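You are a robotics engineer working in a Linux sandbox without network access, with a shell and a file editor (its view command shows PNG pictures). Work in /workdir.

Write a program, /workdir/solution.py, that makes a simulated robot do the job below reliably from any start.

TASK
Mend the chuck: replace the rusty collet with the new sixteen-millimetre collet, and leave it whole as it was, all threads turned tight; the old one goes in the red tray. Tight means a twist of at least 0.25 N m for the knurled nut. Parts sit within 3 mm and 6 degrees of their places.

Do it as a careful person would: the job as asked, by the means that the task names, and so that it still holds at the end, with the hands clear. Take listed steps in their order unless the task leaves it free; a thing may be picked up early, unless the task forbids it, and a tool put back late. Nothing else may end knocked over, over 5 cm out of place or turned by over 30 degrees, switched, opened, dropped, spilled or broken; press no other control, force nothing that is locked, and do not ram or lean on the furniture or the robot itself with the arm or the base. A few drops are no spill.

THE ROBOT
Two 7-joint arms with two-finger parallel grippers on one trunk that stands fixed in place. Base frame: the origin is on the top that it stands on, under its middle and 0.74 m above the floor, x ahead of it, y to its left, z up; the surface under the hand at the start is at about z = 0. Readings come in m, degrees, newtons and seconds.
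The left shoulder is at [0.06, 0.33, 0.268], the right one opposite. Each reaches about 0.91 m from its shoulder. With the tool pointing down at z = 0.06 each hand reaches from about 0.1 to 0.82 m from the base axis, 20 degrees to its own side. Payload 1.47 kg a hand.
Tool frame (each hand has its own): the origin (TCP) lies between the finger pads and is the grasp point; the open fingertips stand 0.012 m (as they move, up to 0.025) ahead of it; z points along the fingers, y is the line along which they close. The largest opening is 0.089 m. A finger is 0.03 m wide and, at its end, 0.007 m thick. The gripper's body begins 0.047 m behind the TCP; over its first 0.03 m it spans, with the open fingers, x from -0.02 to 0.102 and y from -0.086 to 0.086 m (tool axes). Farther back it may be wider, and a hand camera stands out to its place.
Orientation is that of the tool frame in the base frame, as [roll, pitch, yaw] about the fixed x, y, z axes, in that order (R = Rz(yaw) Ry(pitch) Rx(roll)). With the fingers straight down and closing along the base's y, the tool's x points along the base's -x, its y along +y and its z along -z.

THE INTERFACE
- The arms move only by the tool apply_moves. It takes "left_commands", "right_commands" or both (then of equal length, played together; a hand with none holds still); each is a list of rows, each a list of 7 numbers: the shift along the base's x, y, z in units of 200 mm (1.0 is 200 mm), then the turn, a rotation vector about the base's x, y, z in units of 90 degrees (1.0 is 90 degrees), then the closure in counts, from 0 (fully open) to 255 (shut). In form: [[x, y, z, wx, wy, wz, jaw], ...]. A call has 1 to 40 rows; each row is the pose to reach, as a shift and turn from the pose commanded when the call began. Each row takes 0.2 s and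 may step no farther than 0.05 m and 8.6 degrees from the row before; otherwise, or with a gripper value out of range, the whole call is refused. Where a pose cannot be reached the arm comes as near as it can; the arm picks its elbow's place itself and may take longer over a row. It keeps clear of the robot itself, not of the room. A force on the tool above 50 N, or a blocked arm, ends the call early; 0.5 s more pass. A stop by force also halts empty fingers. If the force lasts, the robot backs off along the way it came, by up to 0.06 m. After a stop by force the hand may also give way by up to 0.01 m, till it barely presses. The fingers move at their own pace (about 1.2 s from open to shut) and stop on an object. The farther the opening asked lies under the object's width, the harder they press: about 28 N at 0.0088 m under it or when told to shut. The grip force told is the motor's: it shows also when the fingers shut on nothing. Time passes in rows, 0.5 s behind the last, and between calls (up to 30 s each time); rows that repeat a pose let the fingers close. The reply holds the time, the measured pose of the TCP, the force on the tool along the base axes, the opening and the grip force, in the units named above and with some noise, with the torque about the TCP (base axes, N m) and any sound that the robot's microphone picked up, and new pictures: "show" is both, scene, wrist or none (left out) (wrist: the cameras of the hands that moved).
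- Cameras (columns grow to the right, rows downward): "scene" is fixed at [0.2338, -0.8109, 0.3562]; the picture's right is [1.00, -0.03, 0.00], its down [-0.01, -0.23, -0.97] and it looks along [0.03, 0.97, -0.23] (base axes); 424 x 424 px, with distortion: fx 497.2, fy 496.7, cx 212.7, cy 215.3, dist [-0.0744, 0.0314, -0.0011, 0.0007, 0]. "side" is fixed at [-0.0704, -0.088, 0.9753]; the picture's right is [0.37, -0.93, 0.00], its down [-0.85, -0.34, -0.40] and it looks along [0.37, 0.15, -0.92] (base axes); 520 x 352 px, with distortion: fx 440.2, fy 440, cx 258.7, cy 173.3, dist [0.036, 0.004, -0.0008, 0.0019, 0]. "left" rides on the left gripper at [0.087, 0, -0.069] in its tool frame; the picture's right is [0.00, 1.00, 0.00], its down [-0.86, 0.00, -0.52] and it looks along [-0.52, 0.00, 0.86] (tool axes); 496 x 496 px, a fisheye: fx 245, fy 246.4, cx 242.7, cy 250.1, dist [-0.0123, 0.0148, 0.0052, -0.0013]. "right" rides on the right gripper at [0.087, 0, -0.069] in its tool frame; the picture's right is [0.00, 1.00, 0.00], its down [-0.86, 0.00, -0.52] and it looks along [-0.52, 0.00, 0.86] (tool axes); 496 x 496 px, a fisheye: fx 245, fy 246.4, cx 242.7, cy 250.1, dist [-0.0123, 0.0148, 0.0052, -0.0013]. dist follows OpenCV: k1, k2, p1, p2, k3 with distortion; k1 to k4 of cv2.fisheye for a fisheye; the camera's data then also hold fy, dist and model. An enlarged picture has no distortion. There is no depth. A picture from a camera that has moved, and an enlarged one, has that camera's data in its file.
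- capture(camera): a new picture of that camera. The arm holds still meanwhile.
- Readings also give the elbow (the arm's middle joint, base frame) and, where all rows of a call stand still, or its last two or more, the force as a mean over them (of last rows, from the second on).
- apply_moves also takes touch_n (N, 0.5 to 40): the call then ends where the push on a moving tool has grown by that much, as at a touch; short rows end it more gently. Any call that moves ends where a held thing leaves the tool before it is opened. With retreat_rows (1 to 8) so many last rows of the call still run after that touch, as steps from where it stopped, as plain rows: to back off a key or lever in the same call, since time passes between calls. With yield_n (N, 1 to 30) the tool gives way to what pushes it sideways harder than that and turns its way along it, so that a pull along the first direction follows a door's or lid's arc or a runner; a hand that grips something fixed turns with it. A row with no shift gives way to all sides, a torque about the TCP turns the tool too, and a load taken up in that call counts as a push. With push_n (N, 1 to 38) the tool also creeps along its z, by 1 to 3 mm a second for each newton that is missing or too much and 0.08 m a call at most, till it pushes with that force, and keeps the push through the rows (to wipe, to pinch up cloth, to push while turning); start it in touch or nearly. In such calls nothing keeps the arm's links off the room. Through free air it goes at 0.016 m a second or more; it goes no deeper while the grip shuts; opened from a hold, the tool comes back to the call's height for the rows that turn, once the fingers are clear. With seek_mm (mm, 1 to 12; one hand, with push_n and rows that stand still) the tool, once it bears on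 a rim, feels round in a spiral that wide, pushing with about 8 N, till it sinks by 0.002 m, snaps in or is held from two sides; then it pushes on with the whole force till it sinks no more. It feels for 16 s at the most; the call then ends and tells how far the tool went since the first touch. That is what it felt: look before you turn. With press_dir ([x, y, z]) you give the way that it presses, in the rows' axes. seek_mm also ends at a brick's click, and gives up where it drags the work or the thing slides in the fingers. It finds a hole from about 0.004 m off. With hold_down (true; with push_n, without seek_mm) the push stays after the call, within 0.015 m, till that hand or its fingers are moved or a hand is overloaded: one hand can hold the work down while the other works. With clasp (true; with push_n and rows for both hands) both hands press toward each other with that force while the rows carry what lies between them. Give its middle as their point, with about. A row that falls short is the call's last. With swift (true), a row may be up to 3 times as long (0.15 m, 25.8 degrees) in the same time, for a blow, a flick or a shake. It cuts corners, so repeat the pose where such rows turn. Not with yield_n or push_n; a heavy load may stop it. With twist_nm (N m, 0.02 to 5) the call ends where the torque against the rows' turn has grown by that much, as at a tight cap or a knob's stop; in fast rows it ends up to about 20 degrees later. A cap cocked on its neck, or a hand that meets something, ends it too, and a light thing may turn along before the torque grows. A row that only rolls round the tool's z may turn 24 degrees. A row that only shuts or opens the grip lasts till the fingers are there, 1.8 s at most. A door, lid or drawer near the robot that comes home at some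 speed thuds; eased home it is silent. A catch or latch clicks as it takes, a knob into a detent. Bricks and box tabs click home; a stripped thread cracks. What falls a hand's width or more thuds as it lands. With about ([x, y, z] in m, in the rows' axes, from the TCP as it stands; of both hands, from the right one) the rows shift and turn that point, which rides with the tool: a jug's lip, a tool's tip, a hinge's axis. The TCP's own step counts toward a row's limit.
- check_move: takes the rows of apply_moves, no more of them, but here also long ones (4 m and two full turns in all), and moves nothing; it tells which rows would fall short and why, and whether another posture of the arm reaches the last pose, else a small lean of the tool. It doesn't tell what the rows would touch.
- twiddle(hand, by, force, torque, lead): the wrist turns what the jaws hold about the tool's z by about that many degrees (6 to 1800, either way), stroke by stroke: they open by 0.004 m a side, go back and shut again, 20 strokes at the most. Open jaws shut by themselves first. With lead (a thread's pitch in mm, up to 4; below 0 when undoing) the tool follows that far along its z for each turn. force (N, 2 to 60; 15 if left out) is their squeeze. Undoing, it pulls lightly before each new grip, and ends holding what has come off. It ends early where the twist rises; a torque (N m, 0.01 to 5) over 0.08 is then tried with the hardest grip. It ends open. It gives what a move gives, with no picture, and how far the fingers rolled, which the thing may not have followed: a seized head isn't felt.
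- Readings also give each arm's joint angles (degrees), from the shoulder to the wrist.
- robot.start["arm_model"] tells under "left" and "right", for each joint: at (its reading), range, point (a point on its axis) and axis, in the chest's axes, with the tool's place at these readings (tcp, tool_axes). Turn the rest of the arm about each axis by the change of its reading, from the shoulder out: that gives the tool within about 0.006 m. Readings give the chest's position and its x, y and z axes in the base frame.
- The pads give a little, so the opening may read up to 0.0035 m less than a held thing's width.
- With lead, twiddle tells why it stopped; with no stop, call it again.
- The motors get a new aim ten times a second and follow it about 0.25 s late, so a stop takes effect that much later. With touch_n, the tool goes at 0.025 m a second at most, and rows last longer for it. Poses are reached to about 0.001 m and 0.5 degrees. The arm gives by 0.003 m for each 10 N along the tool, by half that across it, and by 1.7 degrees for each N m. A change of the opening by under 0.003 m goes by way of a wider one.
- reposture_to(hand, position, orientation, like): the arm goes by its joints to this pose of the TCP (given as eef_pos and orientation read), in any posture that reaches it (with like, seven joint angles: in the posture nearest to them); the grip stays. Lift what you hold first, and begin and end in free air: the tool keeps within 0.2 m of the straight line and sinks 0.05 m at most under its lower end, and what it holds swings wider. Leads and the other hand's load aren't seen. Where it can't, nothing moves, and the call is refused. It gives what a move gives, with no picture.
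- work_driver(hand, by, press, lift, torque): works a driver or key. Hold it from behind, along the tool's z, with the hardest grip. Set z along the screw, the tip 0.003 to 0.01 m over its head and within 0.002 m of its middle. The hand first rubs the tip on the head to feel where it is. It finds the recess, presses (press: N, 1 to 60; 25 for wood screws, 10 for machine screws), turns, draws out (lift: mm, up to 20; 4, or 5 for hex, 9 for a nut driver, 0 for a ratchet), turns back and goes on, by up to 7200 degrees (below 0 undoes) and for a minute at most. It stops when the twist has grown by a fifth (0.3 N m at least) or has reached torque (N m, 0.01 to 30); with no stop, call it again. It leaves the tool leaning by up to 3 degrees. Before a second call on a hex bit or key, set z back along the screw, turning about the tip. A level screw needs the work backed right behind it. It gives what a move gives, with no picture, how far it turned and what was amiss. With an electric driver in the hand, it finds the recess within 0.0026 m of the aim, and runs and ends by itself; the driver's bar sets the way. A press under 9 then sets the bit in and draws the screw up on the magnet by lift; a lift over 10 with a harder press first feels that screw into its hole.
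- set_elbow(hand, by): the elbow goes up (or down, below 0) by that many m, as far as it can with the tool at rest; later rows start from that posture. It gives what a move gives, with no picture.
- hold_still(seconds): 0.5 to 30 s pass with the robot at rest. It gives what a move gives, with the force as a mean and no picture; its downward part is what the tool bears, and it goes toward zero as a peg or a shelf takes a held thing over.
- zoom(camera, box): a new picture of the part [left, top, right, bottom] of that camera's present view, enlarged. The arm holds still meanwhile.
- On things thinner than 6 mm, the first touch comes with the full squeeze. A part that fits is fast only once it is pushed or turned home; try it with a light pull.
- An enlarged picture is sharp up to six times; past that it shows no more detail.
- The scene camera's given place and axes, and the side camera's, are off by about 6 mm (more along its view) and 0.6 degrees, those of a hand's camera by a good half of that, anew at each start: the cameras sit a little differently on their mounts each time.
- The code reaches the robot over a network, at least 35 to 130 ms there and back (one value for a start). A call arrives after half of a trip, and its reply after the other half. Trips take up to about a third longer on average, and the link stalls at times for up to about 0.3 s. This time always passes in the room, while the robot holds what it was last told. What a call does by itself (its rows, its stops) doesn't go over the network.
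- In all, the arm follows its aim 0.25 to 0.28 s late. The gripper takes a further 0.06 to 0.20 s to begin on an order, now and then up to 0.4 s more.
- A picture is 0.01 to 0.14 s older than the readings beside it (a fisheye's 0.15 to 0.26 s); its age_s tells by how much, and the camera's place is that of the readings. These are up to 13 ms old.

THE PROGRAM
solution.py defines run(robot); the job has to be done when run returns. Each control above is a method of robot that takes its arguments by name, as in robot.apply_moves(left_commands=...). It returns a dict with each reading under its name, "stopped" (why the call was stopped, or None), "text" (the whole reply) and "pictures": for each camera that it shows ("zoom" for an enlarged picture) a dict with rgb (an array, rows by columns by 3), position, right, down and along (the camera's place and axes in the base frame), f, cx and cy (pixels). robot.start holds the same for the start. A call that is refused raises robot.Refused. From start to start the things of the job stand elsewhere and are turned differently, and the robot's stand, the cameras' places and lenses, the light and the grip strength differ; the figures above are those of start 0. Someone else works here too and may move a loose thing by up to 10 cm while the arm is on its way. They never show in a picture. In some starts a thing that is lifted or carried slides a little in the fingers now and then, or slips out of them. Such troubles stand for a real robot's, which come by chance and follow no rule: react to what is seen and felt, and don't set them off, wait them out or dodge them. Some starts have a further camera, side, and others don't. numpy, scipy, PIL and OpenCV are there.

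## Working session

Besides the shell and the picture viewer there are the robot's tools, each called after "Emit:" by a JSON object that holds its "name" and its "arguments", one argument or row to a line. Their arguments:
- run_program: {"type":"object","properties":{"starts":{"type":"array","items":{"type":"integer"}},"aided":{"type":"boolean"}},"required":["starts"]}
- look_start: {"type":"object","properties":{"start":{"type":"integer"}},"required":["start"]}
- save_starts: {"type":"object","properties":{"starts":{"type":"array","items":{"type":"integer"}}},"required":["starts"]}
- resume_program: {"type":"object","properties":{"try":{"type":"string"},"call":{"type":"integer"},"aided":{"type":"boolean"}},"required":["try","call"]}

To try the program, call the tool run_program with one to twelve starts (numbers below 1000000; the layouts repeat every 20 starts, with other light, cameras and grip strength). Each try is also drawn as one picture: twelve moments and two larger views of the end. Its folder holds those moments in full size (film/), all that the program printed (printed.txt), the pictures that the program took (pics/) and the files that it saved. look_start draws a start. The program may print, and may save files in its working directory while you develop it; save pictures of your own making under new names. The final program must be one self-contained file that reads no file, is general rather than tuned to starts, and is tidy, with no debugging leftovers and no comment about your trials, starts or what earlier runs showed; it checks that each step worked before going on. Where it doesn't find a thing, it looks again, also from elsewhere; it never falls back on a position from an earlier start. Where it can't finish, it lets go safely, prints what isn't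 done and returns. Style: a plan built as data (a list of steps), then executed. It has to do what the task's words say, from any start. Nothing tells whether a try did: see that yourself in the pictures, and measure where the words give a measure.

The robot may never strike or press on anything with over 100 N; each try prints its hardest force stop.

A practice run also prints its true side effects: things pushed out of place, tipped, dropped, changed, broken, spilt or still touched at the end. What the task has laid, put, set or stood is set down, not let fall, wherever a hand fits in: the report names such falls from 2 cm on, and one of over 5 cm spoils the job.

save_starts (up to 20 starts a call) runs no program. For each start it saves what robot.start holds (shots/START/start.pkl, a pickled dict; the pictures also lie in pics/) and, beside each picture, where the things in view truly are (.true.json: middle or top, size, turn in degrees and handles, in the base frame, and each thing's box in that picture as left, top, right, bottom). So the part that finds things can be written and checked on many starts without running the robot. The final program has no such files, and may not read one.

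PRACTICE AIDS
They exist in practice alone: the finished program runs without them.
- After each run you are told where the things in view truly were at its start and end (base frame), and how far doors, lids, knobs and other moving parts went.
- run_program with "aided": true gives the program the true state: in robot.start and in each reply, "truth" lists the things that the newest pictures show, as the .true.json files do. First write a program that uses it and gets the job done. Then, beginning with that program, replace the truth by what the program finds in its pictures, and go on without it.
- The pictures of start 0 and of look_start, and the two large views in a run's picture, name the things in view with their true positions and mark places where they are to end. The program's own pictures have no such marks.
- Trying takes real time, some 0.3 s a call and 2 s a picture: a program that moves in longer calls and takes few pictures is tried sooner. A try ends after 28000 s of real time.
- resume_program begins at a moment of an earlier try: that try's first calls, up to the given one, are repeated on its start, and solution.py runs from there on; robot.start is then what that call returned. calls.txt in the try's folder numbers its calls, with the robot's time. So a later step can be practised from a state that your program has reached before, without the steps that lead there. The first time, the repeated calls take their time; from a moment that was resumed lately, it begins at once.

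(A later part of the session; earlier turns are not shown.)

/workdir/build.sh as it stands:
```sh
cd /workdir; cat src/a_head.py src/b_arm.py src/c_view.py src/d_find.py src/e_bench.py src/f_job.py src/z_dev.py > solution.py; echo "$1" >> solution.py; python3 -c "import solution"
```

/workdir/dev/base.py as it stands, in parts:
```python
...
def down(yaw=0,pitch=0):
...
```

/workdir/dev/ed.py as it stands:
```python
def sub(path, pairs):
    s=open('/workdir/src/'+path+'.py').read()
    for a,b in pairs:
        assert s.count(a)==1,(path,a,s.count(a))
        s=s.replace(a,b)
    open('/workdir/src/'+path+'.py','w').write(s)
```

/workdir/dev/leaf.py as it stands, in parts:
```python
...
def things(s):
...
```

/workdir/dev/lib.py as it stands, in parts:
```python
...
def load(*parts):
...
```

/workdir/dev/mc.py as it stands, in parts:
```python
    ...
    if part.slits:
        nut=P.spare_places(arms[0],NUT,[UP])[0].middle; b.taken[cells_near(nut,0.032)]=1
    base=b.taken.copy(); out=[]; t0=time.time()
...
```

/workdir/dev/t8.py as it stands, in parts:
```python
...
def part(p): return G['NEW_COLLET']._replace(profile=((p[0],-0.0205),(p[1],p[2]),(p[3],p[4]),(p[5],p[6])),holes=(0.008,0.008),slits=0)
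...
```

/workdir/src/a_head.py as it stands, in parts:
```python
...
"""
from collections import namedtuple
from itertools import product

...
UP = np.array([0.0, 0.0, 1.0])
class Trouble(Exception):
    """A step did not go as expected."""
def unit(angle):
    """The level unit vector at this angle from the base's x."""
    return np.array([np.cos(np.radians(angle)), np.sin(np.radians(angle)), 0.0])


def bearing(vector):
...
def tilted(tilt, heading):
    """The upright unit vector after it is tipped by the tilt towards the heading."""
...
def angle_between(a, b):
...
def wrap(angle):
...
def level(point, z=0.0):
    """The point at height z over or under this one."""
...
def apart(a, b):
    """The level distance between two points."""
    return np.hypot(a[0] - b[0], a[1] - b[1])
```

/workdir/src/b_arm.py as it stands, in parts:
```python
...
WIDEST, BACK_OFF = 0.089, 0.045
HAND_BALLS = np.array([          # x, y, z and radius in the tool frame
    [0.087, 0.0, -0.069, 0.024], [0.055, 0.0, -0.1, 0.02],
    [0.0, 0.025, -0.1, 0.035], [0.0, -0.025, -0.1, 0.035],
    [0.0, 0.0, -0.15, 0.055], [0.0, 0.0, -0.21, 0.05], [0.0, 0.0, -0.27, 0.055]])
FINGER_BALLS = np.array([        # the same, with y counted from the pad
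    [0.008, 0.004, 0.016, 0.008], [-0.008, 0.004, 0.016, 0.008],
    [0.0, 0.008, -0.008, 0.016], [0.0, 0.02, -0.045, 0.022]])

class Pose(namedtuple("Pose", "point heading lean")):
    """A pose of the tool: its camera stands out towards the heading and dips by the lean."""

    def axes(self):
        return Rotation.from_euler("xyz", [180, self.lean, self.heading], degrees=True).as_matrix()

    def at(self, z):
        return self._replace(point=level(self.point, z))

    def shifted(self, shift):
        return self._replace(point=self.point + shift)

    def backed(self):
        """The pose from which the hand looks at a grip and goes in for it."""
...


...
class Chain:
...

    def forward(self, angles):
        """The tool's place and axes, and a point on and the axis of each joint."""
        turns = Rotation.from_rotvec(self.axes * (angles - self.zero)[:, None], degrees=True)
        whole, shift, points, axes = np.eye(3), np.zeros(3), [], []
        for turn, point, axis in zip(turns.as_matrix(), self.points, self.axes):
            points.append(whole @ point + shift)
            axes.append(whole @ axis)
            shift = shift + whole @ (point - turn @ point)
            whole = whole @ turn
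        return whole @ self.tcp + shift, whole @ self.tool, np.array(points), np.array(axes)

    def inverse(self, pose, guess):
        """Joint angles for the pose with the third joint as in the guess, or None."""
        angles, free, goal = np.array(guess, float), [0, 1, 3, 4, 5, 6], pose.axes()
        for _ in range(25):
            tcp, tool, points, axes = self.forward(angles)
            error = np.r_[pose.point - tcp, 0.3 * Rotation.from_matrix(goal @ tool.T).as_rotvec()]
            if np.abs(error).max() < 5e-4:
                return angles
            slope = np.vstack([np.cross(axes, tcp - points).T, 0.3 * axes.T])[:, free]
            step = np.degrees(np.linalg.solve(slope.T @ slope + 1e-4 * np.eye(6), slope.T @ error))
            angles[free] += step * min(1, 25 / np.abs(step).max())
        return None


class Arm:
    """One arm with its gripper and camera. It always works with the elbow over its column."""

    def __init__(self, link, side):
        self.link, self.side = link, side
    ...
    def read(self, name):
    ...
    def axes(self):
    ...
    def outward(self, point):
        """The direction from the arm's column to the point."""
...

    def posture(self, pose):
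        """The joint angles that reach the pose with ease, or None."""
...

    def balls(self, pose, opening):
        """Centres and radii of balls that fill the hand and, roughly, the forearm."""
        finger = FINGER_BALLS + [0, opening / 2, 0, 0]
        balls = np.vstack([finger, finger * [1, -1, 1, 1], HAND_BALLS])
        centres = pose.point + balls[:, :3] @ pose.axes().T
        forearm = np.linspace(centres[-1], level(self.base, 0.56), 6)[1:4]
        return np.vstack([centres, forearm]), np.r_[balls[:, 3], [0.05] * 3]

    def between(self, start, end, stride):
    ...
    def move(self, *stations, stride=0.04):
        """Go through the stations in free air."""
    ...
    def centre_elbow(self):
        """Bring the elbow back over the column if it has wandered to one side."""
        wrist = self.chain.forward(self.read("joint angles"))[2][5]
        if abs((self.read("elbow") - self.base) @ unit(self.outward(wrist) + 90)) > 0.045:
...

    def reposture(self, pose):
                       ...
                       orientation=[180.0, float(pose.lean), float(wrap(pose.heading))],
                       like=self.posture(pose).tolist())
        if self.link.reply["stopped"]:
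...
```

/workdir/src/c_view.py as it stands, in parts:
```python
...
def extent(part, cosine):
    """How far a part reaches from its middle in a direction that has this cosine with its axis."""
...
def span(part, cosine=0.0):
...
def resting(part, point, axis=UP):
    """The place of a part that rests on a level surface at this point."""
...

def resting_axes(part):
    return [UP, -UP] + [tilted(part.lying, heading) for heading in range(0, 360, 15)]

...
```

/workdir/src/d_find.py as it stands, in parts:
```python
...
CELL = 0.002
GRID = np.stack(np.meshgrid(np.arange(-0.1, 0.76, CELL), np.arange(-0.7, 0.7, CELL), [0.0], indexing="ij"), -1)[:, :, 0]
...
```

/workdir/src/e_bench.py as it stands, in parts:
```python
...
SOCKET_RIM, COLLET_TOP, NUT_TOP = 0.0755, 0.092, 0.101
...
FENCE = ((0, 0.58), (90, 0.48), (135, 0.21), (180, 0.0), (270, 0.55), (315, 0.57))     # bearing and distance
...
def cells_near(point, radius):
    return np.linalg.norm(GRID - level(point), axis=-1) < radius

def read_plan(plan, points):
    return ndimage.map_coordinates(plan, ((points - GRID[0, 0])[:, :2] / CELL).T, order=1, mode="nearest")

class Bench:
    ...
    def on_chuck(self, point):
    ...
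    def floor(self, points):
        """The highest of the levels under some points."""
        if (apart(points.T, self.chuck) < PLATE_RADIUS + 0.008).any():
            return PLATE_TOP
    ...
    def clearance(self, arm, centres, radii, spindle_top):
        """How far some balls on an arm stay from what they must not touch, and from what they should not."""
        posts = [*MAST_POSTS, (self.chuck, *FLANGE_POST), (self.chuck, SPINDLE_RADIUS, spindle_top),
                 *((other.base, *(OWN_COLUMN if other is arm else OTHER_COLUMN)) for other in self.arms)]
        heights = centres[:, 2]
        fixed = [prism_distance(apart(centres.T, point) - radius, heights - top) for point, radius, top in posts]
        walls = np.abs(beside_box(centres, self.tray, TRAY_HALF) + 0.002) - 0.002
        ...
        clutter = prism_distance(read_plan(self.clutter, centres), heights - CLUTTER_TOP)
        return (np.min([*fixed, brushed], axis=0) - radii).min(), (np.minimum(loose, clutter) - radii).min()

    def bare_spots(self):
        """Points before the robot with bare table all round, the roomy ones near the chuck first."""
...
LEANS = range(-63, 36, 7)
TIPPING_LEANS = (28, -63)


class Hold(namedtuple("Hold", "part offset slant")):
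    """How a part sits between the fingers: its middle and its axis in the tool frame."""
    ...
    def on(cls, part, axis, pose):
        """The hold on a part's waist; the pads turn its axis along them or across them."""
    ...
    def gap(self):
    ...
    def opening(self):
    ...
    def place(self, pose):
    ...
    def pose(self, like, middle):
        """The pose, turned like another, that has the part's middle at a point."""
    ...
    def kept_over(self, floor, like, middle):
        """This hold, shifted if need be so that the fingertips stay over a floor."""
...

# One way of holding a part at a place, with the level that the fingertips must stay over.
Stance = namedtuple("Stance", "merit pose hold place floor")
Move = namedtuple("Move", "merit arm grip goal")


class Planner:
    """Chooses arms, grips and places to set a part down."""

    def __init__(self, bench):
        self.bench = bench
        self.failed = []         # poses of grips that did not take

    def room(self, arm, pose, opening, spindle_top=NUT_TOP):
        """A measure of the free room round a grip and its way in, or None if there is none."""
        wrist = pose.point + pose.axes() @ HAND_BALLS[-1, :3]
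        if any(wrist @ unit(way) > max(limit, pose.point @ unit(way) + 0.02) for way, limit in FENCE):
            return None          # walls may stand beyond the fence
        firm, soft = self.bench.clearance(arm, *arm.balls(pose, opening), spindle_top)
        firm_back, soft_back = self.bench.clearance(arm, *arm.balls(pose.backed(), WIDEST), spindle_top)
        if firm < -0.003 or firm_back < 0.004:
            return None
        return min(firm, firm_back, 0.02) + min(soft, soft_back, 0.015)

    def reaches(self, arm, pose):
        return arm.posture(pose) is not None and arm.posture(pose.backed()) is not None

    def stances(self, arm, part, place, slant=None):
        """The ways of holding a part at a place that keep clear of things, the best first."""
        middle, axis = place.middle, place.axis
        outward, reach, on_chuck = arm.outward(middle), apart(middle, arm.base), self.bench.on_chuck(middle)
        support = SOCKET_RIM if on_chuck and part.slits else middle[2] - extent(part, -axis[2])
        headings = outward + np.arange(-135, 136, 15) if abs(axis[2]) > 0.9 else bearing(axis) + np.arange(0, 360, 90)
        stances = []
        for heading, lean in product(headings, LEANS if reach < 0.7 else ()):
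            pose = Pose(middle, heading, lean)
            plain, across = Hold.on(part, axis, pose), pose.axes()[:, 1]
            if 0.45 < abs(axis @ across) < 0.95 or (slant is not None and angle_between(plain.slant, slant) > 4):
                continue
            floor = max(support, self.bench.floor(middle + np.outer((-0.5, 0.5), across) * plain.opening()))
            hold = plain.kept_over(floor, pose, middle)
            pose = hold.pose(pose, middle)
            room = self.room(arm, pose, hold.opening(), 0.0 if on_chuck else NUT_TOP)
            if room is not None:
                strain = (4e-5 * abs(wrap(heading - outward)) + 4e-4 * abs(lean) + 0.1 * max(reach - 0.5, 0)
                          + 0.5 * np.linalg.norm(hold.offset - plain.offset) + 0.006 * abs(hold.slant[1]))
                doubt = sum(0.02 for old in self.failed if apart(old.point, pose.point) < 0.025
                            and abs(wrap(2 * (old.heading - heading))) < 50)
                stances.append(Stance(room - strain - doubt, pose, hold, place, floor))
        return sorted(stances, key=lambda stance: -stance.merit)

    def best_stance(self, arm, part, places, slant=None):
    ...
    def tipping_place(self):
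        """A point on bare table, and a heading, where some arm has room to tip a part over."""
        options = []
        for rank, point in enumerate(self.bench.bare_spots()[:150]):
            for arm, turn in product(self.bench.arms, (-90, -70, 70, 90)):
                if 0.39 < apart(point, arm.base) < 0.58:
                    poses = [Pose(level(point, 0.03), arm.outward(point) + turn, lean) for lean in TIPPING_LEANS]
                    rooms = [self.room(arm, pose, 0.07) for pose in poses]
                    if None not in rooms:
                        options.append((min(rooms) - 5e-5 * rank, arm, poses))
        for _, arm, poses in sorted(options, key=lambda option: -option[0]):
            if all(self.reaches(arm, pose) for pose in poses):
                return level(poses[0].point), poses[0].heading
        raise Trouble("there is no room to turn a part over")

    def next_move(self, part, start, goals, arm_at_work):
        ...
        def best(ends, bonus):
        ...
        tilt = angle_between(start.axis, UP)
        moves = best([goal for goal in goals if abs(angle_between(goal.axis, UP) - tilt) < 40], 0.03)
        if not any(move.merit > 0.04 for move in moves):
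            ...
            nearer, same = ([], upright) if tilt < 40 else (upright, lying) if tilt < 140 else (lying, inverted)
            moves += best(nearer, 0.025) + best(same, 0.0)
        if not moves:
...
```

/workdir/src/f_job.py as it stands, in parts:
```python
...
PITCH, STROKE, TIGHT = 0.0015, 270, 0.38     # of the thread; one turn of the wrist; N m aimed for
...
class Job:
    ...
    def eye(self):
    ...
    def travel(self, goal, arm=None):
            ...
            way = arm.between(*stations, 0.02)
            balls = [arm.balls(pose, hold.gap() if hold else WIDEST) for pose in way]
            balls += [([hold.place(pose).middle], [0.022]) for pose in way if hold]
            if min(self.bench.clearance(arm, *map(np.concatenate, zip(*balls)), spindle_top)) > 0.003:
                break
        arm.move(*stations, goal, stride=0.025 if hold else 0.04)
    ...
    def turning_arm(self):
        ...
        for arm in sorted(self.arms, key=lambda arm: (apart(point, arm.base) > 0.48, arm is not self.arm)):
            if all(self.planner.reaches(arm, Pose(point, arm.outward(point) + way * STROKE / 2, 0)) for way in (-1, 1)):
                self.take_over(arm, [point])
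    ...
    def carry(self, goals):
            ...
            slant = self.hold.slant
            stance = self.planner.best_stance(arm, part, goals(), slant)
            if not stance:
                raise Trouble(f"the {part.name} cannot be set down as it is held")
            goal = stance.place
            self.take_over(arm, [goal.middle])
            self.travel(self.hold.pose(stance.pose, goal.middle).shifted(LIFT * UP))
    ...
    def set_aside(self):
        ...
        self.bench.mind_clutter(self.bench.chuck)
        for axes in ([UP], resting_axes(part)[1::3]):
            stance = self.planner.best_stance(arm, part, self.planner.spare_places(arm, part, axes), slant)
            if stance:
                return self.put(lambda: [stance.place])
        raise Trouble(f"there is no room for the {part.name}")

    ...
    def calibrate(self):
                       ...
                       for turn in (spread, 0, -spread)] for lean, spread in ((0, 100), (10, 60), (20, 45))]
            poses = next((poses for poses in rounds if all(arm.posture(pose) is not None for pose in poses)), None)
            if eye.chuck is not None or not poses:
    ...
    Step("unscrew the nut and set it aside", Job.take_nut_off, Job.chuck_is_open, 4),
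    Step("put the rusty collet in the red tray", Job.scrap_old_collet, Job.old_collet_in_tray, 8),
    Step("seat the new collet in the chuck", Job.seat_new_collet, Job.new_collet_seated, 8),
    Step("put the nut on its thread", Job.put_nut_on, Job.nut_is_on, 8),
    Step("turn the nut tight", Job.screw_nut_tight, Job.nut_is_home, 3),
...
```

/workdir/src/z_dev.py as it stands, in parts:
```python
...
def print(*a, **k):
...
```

```bash
cd /workdir && cp -r src old/src_0200 && python3 - <<'E'
import sys; sys.path.insert(0,'dev')
from ed import sub
sub('b_arm',[('''        return Rotation.from_euler("xyz", [180, self.lean, self.heading], degrees=True).as_matrix()

    def at(''','''        (c, s, _), (cos, sin, _) = unit(self.heading), unit(self.lean)
        return np.array([[c * cos, s, -c * sin], [s * cos, -c, -s * sin], [-sin, 0.0, -cos]])

    def at('''),
('''    def balls(self, pose, opening):
        """Centres and radii of balls that fill the hand and, roughly, the forearm."""
        finger = FINGER_BALLS + [0, opening / 2, 0, 0]
        balls = np.vstack([finger, finger * [1, -1, 1, 1], HAND_BALLS])
        centres = pose.point + balls[:, :3] @ pose.axes().T
        forearm = np.linspace(centres[-1], level(self.base, 0.56), 6)[1:4]
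        return np.vstack([centres, forearm]), np.r_[balls[:, 3], [0.05] * 3]
''','''    def balls(self, poses, openings):
        """Centres, a row for each pose, and radii of balls that fill the hand and, roughly, the forearm."""
        balls = np.vstack([FINGER_BALLS, FINGER_BALLS * [1, -1, 1, 1], HAND_BALLS])
        sides = np.repeat([0.5, -0.5, 0.0], [len(FINGER_BALLS), len(FINGER_BALLS), len(HAND_BALLS)])
        local = balls[:, :3] + np.outer(openings, sides)[..., None] * [0, 1, 0]
        centres = np.array([[pose.point] for pose in poses]) + local @ np.array([pose.axes().T for pose in poses])
        forearm = np.linspace(centres[:, -1], level(self.base, 0.56), 6, axis=1)[:, 1:4]
        return np.hstack([centres, forearm]), np.r_[balls[:, 3], [0.05] * 3]
''')])
sub('a_head',[('''    return np.array([np.cos(np.radians(angle)), np.sin(np.radians(angle)), 0.0])''','''    return np.array([math.cos(math.radians(angle)), math.sin(math.radians(angle)), 0.0])'''),
('from collections import namedtuple','import math\nfrom collections import namedtuple'),
('''    """The level distance between two points."""
    return np.hypot(a[0] - b[0], a[1] - b[1])''','''    """The level distance of a point, or of many, from another."""
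    return np.hypot(a[..., 0] - b[0], a[..., 1] - b[1])''')])
s=open('src/e_bench.py').read()
s=s.replace('apart(points.T, ','apart(points, ').replace('apart(centres.T, ','apart(centres, ')
open('src/e_bench.py','w').write(s)
sub('e_bench',[
('''    return np.linalg.norm(GRID - level(point), axis=-1) < radius''','''    return apart(GRID, point) < radius'''),
('''((points - GRID[0, 0])[:, :2] / CELL).T, order=1''','''np.moveaxis(points - GRID[0, 0], -1, 0)[:2] / CELL, order=1'''),
('''"""How far some balls on an arm stay''','''"""How far each row of balls on an arm stays'''),
('''from what they must not touch, and from what they should not."""''','''from what it must not touch, and from what it should not."""'''),
('heights = centres[:, 2]','heights = centres[..., 2]'),
('''- radii).min(), (np.minimum(loose, clutter) - radii).min()''','''- radii).min(1), (np.minimum(loose, clutter) - radii).min(1)'''),
('''    def room(self, arm, pose, opening, spindle_top=NUT_TOP):
        """A measure of the free room round a grip and its way in, or None if there is none."""
        wrist = pose.point + pose.axes() @ HAND_BALLS[-1, :3]
        if any(wrist @ unit(way) > max(limit, pose.point @ unit(way) + 0.02) for way, limit in FENCE):
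            return None          # walls may stand beyond the fence
        firm, soft = self.bench.clearance(arm, *arm.balls(pose, opening), spindle_top)
        firm_back, soft_back = self.bench.clearance(arm, *arm.balls(pose.backed(), WIDEST), spindle_top)
        if firm < -0.003 or firm_back < 0.004:
            return None
        return min(firm, firm_back, 0.02) + min(soft, soft_back, 0.015)
''','''    def rooms(self, arm, poses, openings, spindle_top=NUT_TOP):
        """For each grip a measure of the free room round it and its way in; minus infinity if there is none."""
        centres, radii = arm.balls(poses, openings)
        firm, soft = self.bench.clearance(arm, centres, radii, spindle_top)
        firm_back, soft_back = self.bench.clearance(arm, *arm.balls([pose.backed() for pose in poses], WIDEST), spindle_top)
        free = (firm > -0.003) & (firm_back > 0.004)
        for way, limit in FENCE:         # walls may stand beyond it
            out = centres @ unit(way)
            free &= out[:, WRIST] < np.maximum(limit, out[:, TIPS].mean(1) + 0.02)
        room = np.minimum(firm, firm_back).clip(max=0.02) + np.minimum(soft, soft_back).clip(max=0.015)
        return np.where(free, room, -np.inf)
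'''),
('''            pose = hold.pose(pose, middle)
            room = self.room(arm, pose, hold.opening(), 0.0 if on_chuck else NUT_TOP)
            if room is not None:
                strain = (4e-5 * abs(wrap(heading - outward)) + 4e-4 * abs(lean) + 0.1 * max(reach - 0.5, 0)
                          + 0.5 * np.linalg.norm(hold.offset - plain.offset) + 0.006 * abs(hold.slant[1]))
                doubt = sum(0.02 for old in self.failed if apart(old.point, pose.point) < 0.025
                            and abs(wrap(2 * (old.heading - heading))) < 50)
                stances.append(Stance(room - strain - doubt, pose, hold, place, floor))
        return sorted(stances, key=lambda stance: -stance.merit)
''','''            pose = hold.pose(pose, middle)
            strain = (4e-5 * abs(wrap(heading - outward)) + 4e-4 * abs(lean) + 0.1 * max(reach - 0.5, 0)
                      + 0.5 * np.linalg.norm(hold.offset - plain.offset) + 0.006 * abs(hold.slant[1]))
            doubt = sum(0.02 for old in self.failed if apart(old.point, pose.point) < 0.025
                        and abs(wrap(2 * (old.heading - heading))) < 50)
            stances.append(Stance(-strain - doubt, pose, hold, place, floor))
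        rooms = stances and self.rooms(arm, [stance.pose for stance in stances],
                                       [stance.hold.opening() for stance in stances], 0.0 if on_chuck else NUT_TOP)
        return [stance._replace(merit=stance.merit + room) for stance, room in zip(stances, rooms) if room > -np.inf]
'''),
('''keep clear of things, the best first."""''','''keep clear of things."""'''),
('''        options = []
        for rank, point in enumerate(self.bench.bare_spots()[:150]):
            for arm, turn in product(self.bench.arms, (-90, -70, 70, 90)):
                if 0.39 < apart(point, arm.base) < 0.58:
                    poses = [Pose(level(point, 0.03), arm.outward(point) + turn, lean) for lean in TIPPING_LEANS]
                    rooms = [self.room(arm, pose, 0.07) for pose in poses]
                    if None not in rooms:
                        options.append((min(rooms) - 5e-5 * rank, arm, poses))
        for _, arm, poses in sorted(options, key=lambda option: -option[0]):
            if all(self.reaches(arm, pose) for pose in poses):
                return level(poses[0].point), poses[0].heading
        raise Trouble("there is no room to turn a part over")
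''','''        options = []
        for (rank, point), arm in product(enumerate(self.bench.bare_spots()[:150]), self.bench.arms):
            if 0.39 < apart(point, arm.base) < 0.58:
                pairs = [[Pose(level(point, 0.03), arm.outward(point) + turn, lean) for lean in TIPPING_LEANS]
                         for turn in (-90, -70, 70, 90)]
                rooms = self.rooms(arm, sum(pairs, []), 0.07).reshape(len(pairs), -1).min(1)
                options += [(room - 5e-5 * rank, arm, pair) for room, pair in zip(rooms, pairs) if room > -np.inf]
        for _, arm, pair in sorted(options, key=lambda option: -option[0]):
            if all(self.reaches(arm, pose) for pose in pair):
                return level(pair[0].point), pair[0].heading
        raise Trouble("there is no room to turn a part over")
'''),
('''        moves = best([goal for goal in goals if abs(angle_between(goal.axis, UP) - tilt) < 40], 0.03)''','''        moves = best(goals, 0.03)'''),
('''            moves += best(nearer, 0.025) + best(same, 0.0)''','''            moves += best(nearer, 0.01) + best(same if apart(start.middle, point) > 0.04 else [], -0.015)'''),
])
sub('b_arm',[('''

class Pose(''','''TIPS, WRIST = [0, 4], -4         # which of an arm's balls are the fingertips and the wrist


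class Pose(''')])
sub('f_job',[('''            balls = [arm.balls(pose, hold.gap() if hold else WIDEST) for pose in way]
            balls += [([hold.place(pose).middle], [0.022]) for pose in way if hold]
            if min(self.bench.clearance(arm, *map(np.concatenate, zip(*balls)), spindle_top)) > 0.003:
''','''            centres, radii = arm.balls(way, hold.gap() if hold else WIDEST)
            if hold:
                centres, radii = np.hstack([centres, [[hold.place(pose).middle] for pose in way]]), np.r_[radii, 0.022]
            if np.min(self.bench.clearance(arm, centres, radii, spindle_top)) > 0.003:
''')])
E
grep -n "apart(" src/*.py | grep -v "def apart" | cut -c1-170 | grep -E "MAST|point\b" | head -30
python3 - <<'E'
import sys; sys.path.insert(0,'/workdir/dev')
from lib import *
G=load('a_head','b_arm')
from scipy.spatial.transform import Rotation
print(np.abs(G['Pose'](None,33,-21).axes()-Rotation.from_euler('xyz',[180,-21,33],degrees=True).as_matrix()).max())
E
timeout 500 python3 -m cProfile -s cumtime dev/mc.py 1 4 c 1 2>&1 | head -30
```

```text
src/b_arm.py:141:            return np.array([apart(pose.point, self.base), outward, pose.point[2],
src/e_bench.py:28:    return apart(GRID, point) < radius
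src/e_bench.py:45:        return apart(point, self.chuck) < SPINDLE_RADIUS and point[2] > 0.06
src/e_bench.py:77:        fixed = [prism_distance(apart(centres, point) - radius, heights - top) for point, radius, top in posts]
src/e_bench.py:183:            doubt = sum(0.02 for old in self.failed if apart(old.point, pose.point) < 0.025
src/e_bench.py:216:            if (apart(point, arm.base) < 0.54 and all(apart(point, other.base) > 0.26 for other in self.bench.arms)
src/e_bench.py:217:                    and all(apart(point, other) > 0.05 for other in points)):
src/e_bench.py:225:            if 0.39 < apart(point, arm.base) < 0.58:
src/e_bench.py:248:            moves += best(nearer, 0.01) + best(same if apart(start.middle, point) > 0.04 else [], -0.015)
src/f_job.py:88:        for height in (0.0, 0.115, 0.15, 0.18, 0.22, 0.28, 0.35)[int(apart(start.point, goal.point) > 0.04):]:
src/f_job.py:102:                   key=lambda park: min(0.22, *(apart(park.point, point) for point in points)))
src/f_job.py:112:        for arm in sorted(self.arms, key=lambda arm: (apart(point, arm.base) > 0.48, arm is not self.arm)):
src/f_job.py:152:        if apart(arm.pose().point, middle) < 0.01 and abs(arm.pose().lean) < 2:
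src/f_job.py:172:            if all(apart(point, other) > 0.012 for other in tried):
src/f_job.py:193:            misled = sum(apart(fit.middle, point) < 0.015 for point in self.misled[part])
src/f_job.py:220:        if tray and apart(tray.point, self.bench.tray.point) > 0.025:
src/f_job.py:404:                view = self.eyes[min(self.arms, key=lambda arm: apart(arm.pose().point, point))].close_up(guess.middle)
2.220446049250313e-16
1 12s lG lG G G
         2449437 function calls (2333299 primitive calls) in 14.138 seconds

   Ordered by: cumulative time

   ncalls  tottime  percall  cumtime  percall filename:lineno(function)
    396/1    0.012    0.000   14.165   14.165 {built-in method builtins.exec}
        1    0.015    0.015   14.165   14.165 mc.py:1(<module>)
        6    0.001    0.000    8.258    1.376 core:869(next_move)
       10    0.000    0.000    6.590    0.659 core:871(best)
       30    0.011    0.000    6.589    0.220 core:872(<genexpr>)
       20    0.649    0.032    6.578    0.329 core:829(best_move)
       44    0.431    0.010    4.958    0.113 core:800(stances)
       11    0.036    0.003    4.088    0.372 core:699(mind_clutter)
       57    0.011    0.000    3.402    0.060 __init__.py:1(<module>)
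      338    0.134    0.000    2.698    0.008 core:785(rooms)
       22    0.040    0.002    1.873    0.085 core:657(signed_distance)
       44    0.227    0.005    1.833    0.042 _morphology.py:2436(distance_transform_edt)
        2    0.029    0.015    1.665    0.833 core:855(tipping_place)
    490/4    0.010    0.000    1.355    0.339 <frozen importlib._bootstrap>:1349(_find_and_load)
    489/4    0.007    0.000    1.355    0.339 <frozen importlib._bootstrap>:1304(_find_and_load_unlocked)
    469/4    0.006    0.000    1.354    0.339 <frozen importlib._bootstrap>:911(_load_unlocked)
    381/4    0.004    0.000    1.354    0.338 <frozen importlib._bootstrap_external>:1017(exec_module)
   1160/8    0.006    0.000    1.353    0.169 <frozen importlib._bootstrap>:480(_call_with_frames_removed)
    48522    0.561    0.000    1.337    0.000 core:69(axes)
       44    1.317    0.030    1.317    0.030 {built-in method scipy.ndimage._nd_image.euclidean_feature_transform}
   366/41    0.003    0.000    1.231    0.030 <frozen importlib._bootstrap>:1398(_handle_fromlist)
      676    0.183    0.000    1.134    0.002 core:706(clearance)
        1    0.000    0.000    1.076    1.076 lib.py:3(load)
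        1    0.008    0.008    1.054    1.054 core:1(<module>)
```

```bash
cd /workdir && (timeout 570 python3 dev/mc.py 1 12 c 0 1 2 3 4 5 6 7 8 9 > /tmp/a.txt & timeout 570 python3 dev/mc.py 1 12 c 10 11 12 13 14 15 16 17 18 19 > /tmp/b.txt; wait); cat /tmp/a.txt /tmp/b.txt
```

```text
0 56s lG lG G lG lG G lG ilG G ilG ilG lG
1 34s G lG G lG lG G G lG G G G G
2 47s lG G G lG lG lG lG G lG G lG lG
3 25s lG G G lG G G G !no hand gets a@[ 0.44 -0.23]8/0 lG lG lG lG
4 23s ilG G G lG lG lG lG lG lG lG G lG
5 40s ilG G lG G G G lG lG lG G G lG
6 31s ilG G lG G lG G G G G G G G
7 43s !no hand gets a@[ 0.16 -0.26]-40/0 lG G G G lG G lG G lG lG ilG
8 34s lG ilG lG G !no hand gets a@[0.1  0.04]179/0 ilG lG lG G lG lG lG
9 45s ilG ilG lG G G lG lG lG G lG G G
10 24s !there is no ro@[ 0.42 -0.05]152/0 !there is no ro@[0.1  0.12]10/0 !there is no ro@[0.21 0.06]94/0 G G G !there is no ro@[0.42 0.05]-180/-1 !there is no ro@[0.28 0.17]-128/0 !there is no ro@[ 0.42 -0.2 ]77/0 !there is no ro@[ 0.38 -0.21]-180/-1 !there is no ro@[0.19 0.  ]-180/-1 !there is no ro@[ 0.16 -0.1 ]-118/0
11 49s ilG G G lG lG G G lG lG lG G lG
12 21s !there is no ro@[ 0.23 -0.31]111/0 !there is no ro@[ 0.14 -0.11]178/0 !there is no ro@[ 0.09 -0.03]-34/0 !there is no ro@[0.28 0.17]-142/0 !there is no ro@[ 0.32 -0.27]161/0 G !there is no ro@[ 0.28 -0.36]104/0 !there is no ro@[0.3  0.13]-13/0 G !there is no ro@[ 0.11 -0.2 ]-17/0 !there is no ro@[ 0.19 -0.12]-102/0 !there is no ro@[ 0.4 -0. ]63/0
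13 32s G ilG G lG G G G lG lG G G lG
14 28s G lG lG lG lG lG G G lG lG lG lG
15 24s lG ilG lG lG G lG lG G G lG G G
16 47s G lG ilG G lG lG lG lG ilG G lG lG
17 49s G !no hand gets a@[ 0.09 -0.2 ]47/0 ilG G G lG G lG ilG ilG lG lG
18 40s G G lG ilG G lG lG lG G G G G
19 33s lG ilG G G G G lG G G G lG lG
```

```bash
cd /workdir && python3 - <<'E'
import sys,re; sys.path.insert(0,'dev')
from ed import sub
s=open('src/b_arm.py').read()
a=s.index('    def forward(self, angles):'); b=s.index('class Arm:')
s=s[:a]+'''    def forward(self, angles):
        """For each row of joint angles the tool's place and axes, and a point on and the axis of each joint."""
        whole, shift, points, axes = np.tile(np.eye(3), (len(angles), 1, 1)), 0.0, [], []
        for angle, point, axis in zip((angles - self.zero).T, self.points, self.axes):
            points.append(whole @ point + shift)
            axes.append(whole @ axis)
            whole = whole @ Rotation.from_rotvec(np.outer(angle, axis), degrees=True).as_matrix()
            shift = points[-1] - whole @ point
        return whole @ self.tcp + shift, whole @ self.tool, np.stack(points, 1), np.stack(axes, 1)

    def inverse(self, poses, guesses):
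        """Joint angles for each pose, with the third joint as in its guess; NaN where there are none."""
        places, goals = np.array([pose.point for pose in poses]), np.array([pose.axes() for pose in poses])
        angles, free, open_rows = np.array(guesses, float), [0, 1, 3, 4, 5, 6], np.arange(len(poses))
        for _ in range(16):
            tcp, tool, points, axes = self.forward(angles[open_rows])
            turn = Rotation.from_matrix(goals[open_rows] @ tool.swapaxes(1, 2)).as_rotvec()
            error = np.hstack([places[open_rows] - tcp, 0.3 * turn])[..., None]
            slope = np.dstack([np.cross(axes, tcp[:, None] - points), 0.3 * axes])[:, free]
            step = np.degrees(np.linalg.solve(slope @ slope.swapaxes(1, 2) + 1e-4 * np.eye(6), slope @ error))[..., 0]
            angles[np.ix_(open_rows, free)] += step * 25 / np.abs(step).max(1, keepdims=True).clip(min=25)
            open_rows = open_rows[np.abs(error).max((1, 2)) > 5e-4]
            if not len(open_rows):
                break
        angles[open_rows] = np.nan
        return angles


'''+s[b:]
a=s.index('    def posture(self, pose):'); b=s.index('    def balls(')
s=s[:a]+'''    def postures(self, poses):
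        """The joint angles for each pose, and whether the arm reaches it with ease."""
        outward = np.array([self.outward(pose.point) for pose in poses])
        wrist = -self.sign * wrap([pose.heading for pose in poses] - outward)
        flat = np.array([max(-pose.lean, 0) / 60 for pose in poses])     # a flat hand needs the elbow's help
        elbow = 35 * flat * np.sin(np.radians(wrist))
        guesses = np.broadcast_arrays(self.sign * outward - elbow, 0, elbow, 130, 0, 50, wrist)
        angles = self.chain.inverse(poses, np.transpose(guesses))
        within = (angles[:, [1, 3, 4, 5]] > (-42, 40, -100, -80)) & (angles[:, [1, 3, 4, 5]] < (100, 174, 100, 180))
        return angles, within.all(1) & (np.abs(angles[:, 6]) < 142 + 24 * flat)

    def reaches(self, poses):
        return self.postures(poses)[1]

'''+s[b:]
s=s.replace('self.chain.forward(self.read("joint angles"))[2][5]','self.chain.forward(self.read("joint angles")[None])[2][0, 5]')
s=s.replace('like=self.posture(pose).tolist())','like=self.postures([pose])[0][0].tolist())')
open('src/b_arm.py','w').write(s)

s=open('src/e_bench.py').read()
a=s.index('# One way of holding')
s=s[:a]+'''# One way of holding a part at a place, with the level that the fingertips must stay over.
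Stance = namedtuple("Stance", "cost pose hold place floor")
Move = namedtuple("Move", "cost arm grip goal")


class Planner:
    """Chooses arms, grips and places to set a part down. Costs stand for tight room and strain."""

    def __init__(self, bench):
        self.bench = bench
        self.failed = []         # poses of grips that did not take

    def tightness(self, arm, stances):
        """For each stance how tight the room is round it and on its way in; infinite where there is none."""
        poses, clearance = [stance.pose for stance in stances], self.bench.clearance
        tops = np.array([[0.0 if self.bench.on_chuck(stance.place.middle) else NUT_TOP] for stance in stances])
        centres, radii = arm.balls(poses, [stance.hold.opening() for stance in stances])
        firm, soft = clearance(arm, centres, radii, tops)
        firm_back, soft_back = clearance(arm, *arm.balls([pose.backed() for pose in poses], WIDEST), tops)
        free = (firm > -0.003) & (firm_back > 0.004)
        for way, limit in FENCE:         # walls may stand beyond it
            out = centres @ unit(way)
            free &= out[:, WRIST] < np.maximum(limit, out[:, TIPS].mean(1) + 0.02)
        lacks = 0.02 - np.minimum(firm, firm_back), 0.015 - np.minimum(soft, soft_back)
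        return np.where(free, np.maximum(lacks, 0).sum(0), np.inf)

    def ways_to_hold(self, arm, part, place):
        """All stances at a place, with the cost of their strain."""
        middle, axis = place.middle, place.axis
        outward, reach = arm.outward(middle), apart(middle, arm.base)
        support = SOCKET_RIM if part.slits and self.bench.on_chuck(middle) else middle[2] - extent(part, -axis[2])
        headings = outward + np.arange(-135, 136, 15) if abs(axis[2]) > 0.9 else bearing(axis) + np.arange(0, 360, 90)
        for heading in headings if reach < 0.7 else ():
            across = unit(heading + 90)
            if 0.45 < abs(axis @ across) < 0.95:
                continue
            fingers = middle + np.outer((-0.5, 0.5), across) * (span(part, axis @ across) + 0.018)
            floor = max(support, self.bench.floor(fingers))
            doubts = sum(apart(old.point, middle) < 0.035 and abs(wrap(2 * (old.heading - heading))) < 50
                         for old in self.failed)
            for lean in LEANS:
                pose = Pose(middle, heading, lean)
                plain = Hold.on(part, axis, pose)
                hold = plain.kept_over(floor, pose, middle)
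                strain = (4e-5 * abs(wrap(heading - outward)) + 4e-4 * abs(lean) + 0.1 * max(reach - 0.5, 0)
                          + 0.5 * np.linalg.norm(hold.offset - plain.offset) + 0.006 * abs(hold.slant[1]))
                yield Stance(strain + 0.02 * doubts, hold.pose(pose, middle), hold, place, floor)

    def stances(self, arm, part, places, slant=None):
        """The stances at some places that an arm reaches clear of things, the best first."""
        stances = [stance for place in places for stance in self.ways_to_hold(arm, part, place)
                   if slant is None or stance.hold.slant @ slant > ALIKE]
        if stances:
            stances = [stance._replace(cost=stance.cost + tight)
                       for stance, tight in zip(stances, self.tightness(arm, stances)) if tight < np.inf]
        if stances:
            poses = [stance.pose for stance in stances]
            stances = compress(stances, arm.reaches(poses) & arm.reaches([pose.backed() for pose in poses]))
        return sorted(stances, key=lambda stance: stance.cost)

    def spare_places(self, part, axes, count, spacing):
        """Places on bare table, spread apart, that are easy for the arms."""
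        points = []
        for point in self.bench.bare_spots():
            if (all(apart(point, arm.base) > 0.22 for arm in self.bench.arms)
                    and all(apart(point, other) > spacing for other in points)):
                points.append(point)
        return [resting(part, point, axis) for point in points[:count] for axis in axes]

    def next_move(self, part, start, goals, arm_at_work):
        """The first move of the best way to one of the goals, by way of places on the table if need be."""
        def stances_at(places):
            return {arm: self.stances(arm, part, places) for arm in self.bench.arms}

        grips, puts = stances_at([start]), stances_at(goals)
        moves = moves_between(grips, puts)
        if not any(move.cost < DETOUR for move in moves):
            places = self.spare_places(part, resting_axes(part, 45), 6, 0.1)
            stops = stances_at(places)
            for _ in range(3):
                onward, puts = puts, {arm: [] for arm in stops}
                for place in places:
                    here = {arm: [stance for stance in stops[arm] if stance.place is place] for arm in stops}
                    rest = min((move.cost for move in moves_between(here, onward)), default=None)
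                    for arm in here if rest is not None else ():
                        puts[arm] += [stance._replace(cost=stance.cost + DETOUR + rest) for stance in here[arm]]
                moves += moves_between(grips, puts)
        if not moves:
            raise Trouble(f"no hand gets at the {part.name}")
        return min(moves, key=lambda move: move.cost - 0.008 * (move.arm is arm_at_work))


def moves_between(grips, puts):
    """For each arm the best pair of a grip and a stance for setting down that hold the part alike."""
    moves = []
    for arm in (arm for arm in grips if grips[arm] and puts[arm]):
        costs, slants = ([np.array([read(stance) for stance in stances[arm]]) for stances in (grips, puts)]
                         for read in (lambda stance: stance.cost, lambda stance: stance.hold.slant))
        table = np.where(slants[0] @ slants[1].T > ALIKE, np.add.outer(*costs), np.inf)
        if table.min() < np.inf:
            first, second = np.unravel_index(table.argmin(), table.shape)
            grip, put = grips[arm][first], puts[arm][second]
            hold = grip.hold.kept_over(put.floor, put.pose, put.place.middle)
            grip = grip._replace(hold=hold, pose=hold.pose(grip.pose, grip.place.middle))
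            moves.append(Move(table.min(), arm, grip, put.place))
    return moves
'''
s=s.replace('TIPPING_LEANS = (28, -63)\n','''ALIKE = np.cos(np.radians(4))        # of two directions in which a part may be held
DETOUR = 0.06                        # the cost of setting a part down on the way
''')
open('src/e_bench.py','w').write(s)
sub('a_head',[('from itertools import product','from itertools import compress, product')])
sub('c_view',[('''def resting_axes(part):
    return [UP, -UP] + [tilted(part.lying, heading) for heading in range(0, 360, 15)]''','''def resting_axes(part, step=15):
    return [UP, -UP] + [tilted(part.lying, heading) for heading in range(0, 360, step)]''')])
sub('f_job',[
('''            if all(self.planner.reaches(arm, Pose(point, arm.outward(point) + way * STROKE / 2, 0)) for way in (-1, 1)):''',
'''            ends = [Pose(point, arm.outward(point) + way * STROKE / 2, 0) for way in (-1, 1)]
            if arm.reaches(ends + [pose.backed() for pose in ends]).all():'''),
('''            stance = self.planner.best_stance(arm, part, goals(), slant)
            if not stance:
                raise Trouble(f"the {part.name} cannot be set down as it is held")
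            goal = stance.place
''','''            stance = next(iter(self.planner.stances(arm, part, goals(), slant)), None)
            if not stance:
                raise Trouble(f"the {part.name} cannot be set down as it is held")
            goal = stance.place
'''),
('''        for axes in ([UP], resting_axes(part)[1::3]):
            stance = self.planner.best_stance(arm, part, self.planner.spare_places(arm, part, axes), slant)
            if stance:
                return self.put(lambda: [stance.place])
''','''        for axes in ([UP], resting_axes(part, 45)):
            stances = self.planner.stances(arm, part, self.planner.spare_places(part, axes, 4, 0.05), slant)
            if stances:
                return self.put(lambda: [stances[0].place])
'''),
('''if all(arm.posture(pose) is not None for pose in poses)), None)''','''if arm.reaches(poses).all()), None)'''),
])
E
sed -i 's/P.spare_places(arms\[0\],NUT,\[UP\])\[0\].middle/P.stances(arms[0],NUT,P.spare_places(NUT,[UP],4,0.05))[0].place.middle/' dev/mc.py
sh build.sh; timeout 500 python3 -m cProfile -s cumtime dev/mc.py 1 4 c 10 2>&1 | head -34
```

```text
10 37s lG G lG G
         8711527 function calls (8436222 primitive calls) in 38.323 seconds

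   Ordered by: cumulative time

   ncalls  tottime  percall  cumtime  percall filename:lineno(function)
    396/1    0.011    0.000   38.849   38.849 {built-in method builtins.exec}
        1    0.065    0.065   38.849   38.849 mc.py:1(<module>)
        6    0.745    0.124   32.903    5.484 core:849(next_move)
       29    0.185    0.006   25.812    0.890 core:828(stances)
       14    0.006    0.000   25.262    1.804 core:851(stances_at)
       58    0.001    0.000    8.770    0.151 core:182(reaches)
       58    0.141    0.002    8.769    0.151 core:171(postures)
    30748    0.782    0.000    8.456    0.000 core:806(ways_to_hold)
       58    1.700    0.029    8.134    0.140 core:122(inverse)
       29    0.266    0.009    7.452    0.257 core:792(tightness)
      372    0.761    0.002    6.682    0.018 core:872(moves_between)
   227961    2.285    0.000    5.599    0.000 core:69(axes)
     2232    1.727    0.001    5.324    0.002 core:876(<genexpr>)
   777768    4.159    0.000    4.159    0.000 {built-in method numpy.array}
       11    0.033    0.003    3.704    0.337 core:705(mind_clutter)
       57    0.008    0.000    3.079    0.054 __init__.py:1(<module>)
    31099    0.463    0.000    2.884    0.000 core:773(kept_over)
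   514186    1.266    0.000    2.788    0.000 core:21(unit)
    62198    0.637    0.000    2.663    0.000 core:769(pose)
    30480    1.080    0.000    2.432    0.000 core:752(on)
      635    1.835    0.003    2.282    0.004 core:112(forward)
       58    0.307    0.005    2.058    0.035 core:185(balls)
    52092    0.245    0.000    2.035    0.000 core:79(backed)
       58    0.232    0.004    1.878    0.032 core:712(clearance)
    32512    0.072    0.000    1.725    0.000 core:300(span)
       22    0.043    0.002    1.724    0.078 core:663(signed_distance)
       44    0.217    0.005    1.682    0.038 _morphology.py:2436(distance_transform_edt)
    65408    0.125    0.000    1.668    0.000 core:295(extent)
```

```bash
cd /workdir && python3 - <<'E'
import sys,re; sys.path.insert(0,'dev')
from ed import sub
sub('e_bench',[('''        return sorted(stances, key=lambda stance: stance.cost)
''','''        best = {}
        for stance in sorted(stances, key=lambda stance: stance.cost):
            best.setdefault((id(stance.place), *stance.hold.slant.round(2)), stance)
        return list(best.values())
'''),
('''"""The stances at some places that an arm reaches clear of things, the best first."""''','''"""For each place and slant the best stance that an arm reaches clear of things; the best first."""''')])
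E
(timeout 570 python3 dev/mc.py 1 9 c 0 1 2 3 4 5 6 7 8 9 > /tmp/a.txt & timeout 570 python3 dev/mc.py 1 9 c 10 11 12 13 14 15 16 17 18 19 > /tmp/b.txt; wait); cat /tmp/a.txt /tmp/b.txt
```

```text
0 95s lG lG G lG lG G lG ilG G
1 84s lG lG lG G lG G lG lG G
2 63s G lG G G lG G G lG G
3 86s lG G G lG G lG lG lG lG
4 48s lG lG G G G G G lG lG
5 31s lG lG lG lG G lG lG G lG
6 23s G G lG lG lG G lG lG G
7 30s lG G lG G lG lG lG lG lG
8 31s lG lG lG lG lG lG G lG G
9 30s G lG G lG lG lG lG lG lG
10 50s lG G lG G G G lG G G
11 83s lG G G lG lG G G lG lG
12 98s lG lG lG G lG lG lG lG G
13 79s G lG lG G G lG G G ilG
14 66s G lG !no hand gets a@[ 0.11 -0.  ]155/0 G lG lG lG lG lG
15 38s G lG lG lG lG lG lG lG lG
16 27s lG lG G G lG G lG lG G
17 33s G ilG !no hand gets a@[ 0.11 -0.19]33/0 lG lG lG lG G lG
18 25s G lG G lG G lG lG G G
19 30s G G lG lG G lG llG lG lG
```

```bash
cd /workdir && sed -i 's/Job.old_collet_in_tray, 8)/Job.old_collet_in_tray, 12)/; s/Job.new_collet_seated, 8)/Job.new_collet_seated, 12)/; s/Job.nut_is_on, 8)/Job.nut_is_on, 12)/' src/f_job.py && sh build.sh "PATIENCE=800"
```

```text
(no output)
```

Emit:
{"name": "run_program", "arguments": {
  "starts": [17,13,9,14],
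  "aided": true
}}

```text
start 17: the program ran to its end; ended at 358 s after 204 calls; force stops 0; side effects: none; picture: runs/032_start17/film.png
truly, at the start (base frame, m): sixteen-millimetre collet middle [0.204, -0.44, 0.021], turned -83.0 degrees; knurled nut middle [0.205, -0.11, 0.083], turned -90.0 degrees; rusty collet middle [0.205, -0.11, 0.072], turned -90.0 degrees; red tray top [0.276, 0.225, 0.004], turned -106.0 degrees; collet leaflet middle [0.502, -0.05, 0.133], turned -86.0 degrees; four-millimetre collet middle [0.188, -0.235, 0.029], turned -88.0 degrees
truly, at the end (base frame, m): sixteen-millimetre collet middle [0.205, -0.11, 0.072], turned 11.0 degrees; knurled nut middle [0.205, -0.11, 0.082], turned 25.0 degrees; rusty collet middle [0.276, 0.229, 0.025], turned -73.0 degrees; red tray top [0.276, 0.225, 0.004], turned -106.0 degrees; collet leaflet middle [0.502, -0.05, 0.133], turned -86.0 degrees; scrap tray middle [0.276, 0.225, 0.016], turned -106.0 degrees; four-millimetre collet middle [0.188, -0.235, 0.029], turned -88.0 degrees; ten-millimetre collet middle [0.19, -0.289, 0.029], turned -71.0 degrees
The chuck is mended.

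start 13: the program ran to its end; ended at 314 s after 176 calls; force stops 0; side effects: none; picture: runs/032_start13/film.png
truly, at the start (base frame, m): sixteen-millimetre collet middle [0.172, -0.171, 0.021], turned 168.0 degrees; knurled nut middle [0.305, -0.16, 0.083], turned -90.0 degrees; rusty collet middle [0.305, -0.16, 0.072], turned -90.0 degrees; red tray top [0.195, 0.098, 0.004], turned -113.0 degrees; collet leaflet middle [0.565, -0.079, 0.133], turned -110.0 degrees; ten-millimetre collet middle [0.322, -0.376, 0.029], turned -57.0 degrees; four-millimetre collet middle [0.307, -0.324, 0.029], turned -74.0 degrees; collet block middle [0.318, -0.377, 0.01], turned -74.0 degrees; scrap tray middle [0.195, 0.098, 0.016], turned -113.0 degrees
truly, at the end (base frame, m): sixteen-millimetre collet middle [0.305, -0.16, 0.072], turned 148.0 degrees; knurled nut middle [0.305, -0.16, 0.082], turned 33.0 degrees; rusty collet middle [0.196, 0.098, 0.025], turned -52.0 degrees; red tray top [0.195, 0.098, 0.004], turned -113.0 degrees; four-millimetre collet middle [0.307, -0.324, 0.029], turned -74.0 degrees; ten-millimetre collet middle [0.322, -0.376, 0.029], turned -57.0 degrees; collet leaflet middle [0.565, -0.079, 0.133], turned -110.0 degrees; collet block middle [0.318, -0.377, 0.01], turned -74.0 degrees
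The chuck is mended.

start 9: the program ran to its end; ended at 318 s after 170 calls; force stops 0; side effects: none; picture: runs/032_start9/film.png
truly, at the start (base frame, m): sixteen-millimetre collet middle [0.242, -0.295, 0.021], turned -84.0 degrees; knurled nut middle [0.255, -0.01, 0.083], turned -90.0 degrees; rusty collet middle [0.255, -0.01, 0.072], turned -90.0 degrees; red tray top [0.356, 0.336, 0.004], turned -58.0 degrees; four-millimetre collet middle [0.371, -0.139, 0.029], turned -116.0 degrees; ten-millimetre collet middle [0.347, -0.187, 0.029], turned -99.0 degrees; collet leaflet middle [0.555, -0.034, 0.133], turned -85.0 degrees; collet block middle [0.344, -0.186, 0.01], turned -116.0 degrees; scrap tray middle [0.356, 0.336, 0.016], turned -58.0 degrees
truly, at the end (base frame, m): sixteen-millimetre collet middle [0.256, -0.01, 0.072], turned -37.0 degrees; knurled nut middle [0.255, -0.01, 0.082], turned 43.0 degrees; rusty collet middle [0.353, 0.336, 0.025], turned -28.0 degrees; red tray top [0.356, 0.336, 0.004], turned -58.0 degrees; ten-millimetre collet middle [0.347, -0.187, 0.029], turned -99.0 degrees; four-millimetre collet middle [0.371, -0.139, 0.029], turned -116.0 degrees; collet block middle [0.344, -0.186, 0.01], turned -116.0 degrees; collet leaflet middle [0.555, -0.034, 0.133], turned -85.0 degrees
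The chuck is mended.

start 14: the program ran to its end; ended at 349 s after 200 calls; force stops 0; side effects: none; picture: runs/032_start14/film.png
truly, at the start (base frame, m): sixteen-millimetre collet middle [0.235, -0.031, 0.021], turned 66.0 degrees; knurled nut middle [0.279, 0.131, 0.083], turned -135.0 degrees; rusty collet middle [0.279, 0.131, 0.072], turned -135.0 degrees; red tray top [0.499, 0.505, 0.004], turned -129.0 degrees; collet leaflet middle [0.559, 0.127, 0.133], turned -126.0 degrees; scrap tray middle [0.499, 0.505, 0.016], turned -129.0 degrees; four-millimetre collet middle [0.144, 0.157, 0.029], turned -125.0 degrees; ten-millimetre collet middle [0.113, 0.113, 0.029], turned -108.0 degrees
truly, at the end (base frame, m): sixteen-millimetre collet middle [0.279, 0.13, 0.072], turned 90.0 degrees; knurled nut middle [0.279, 0.131, 0.082], turned -15.0 degrees; rusty collet middle [0.5, 0.508, 0.025], turned -70.0 degrees; red tray top [0.499, 0.505, 0.004], turned -129.0 degrees; collet leaflet middle [0.559, 0.127, 0.133], turned -126.0 degrees
The chuck is mended.
```

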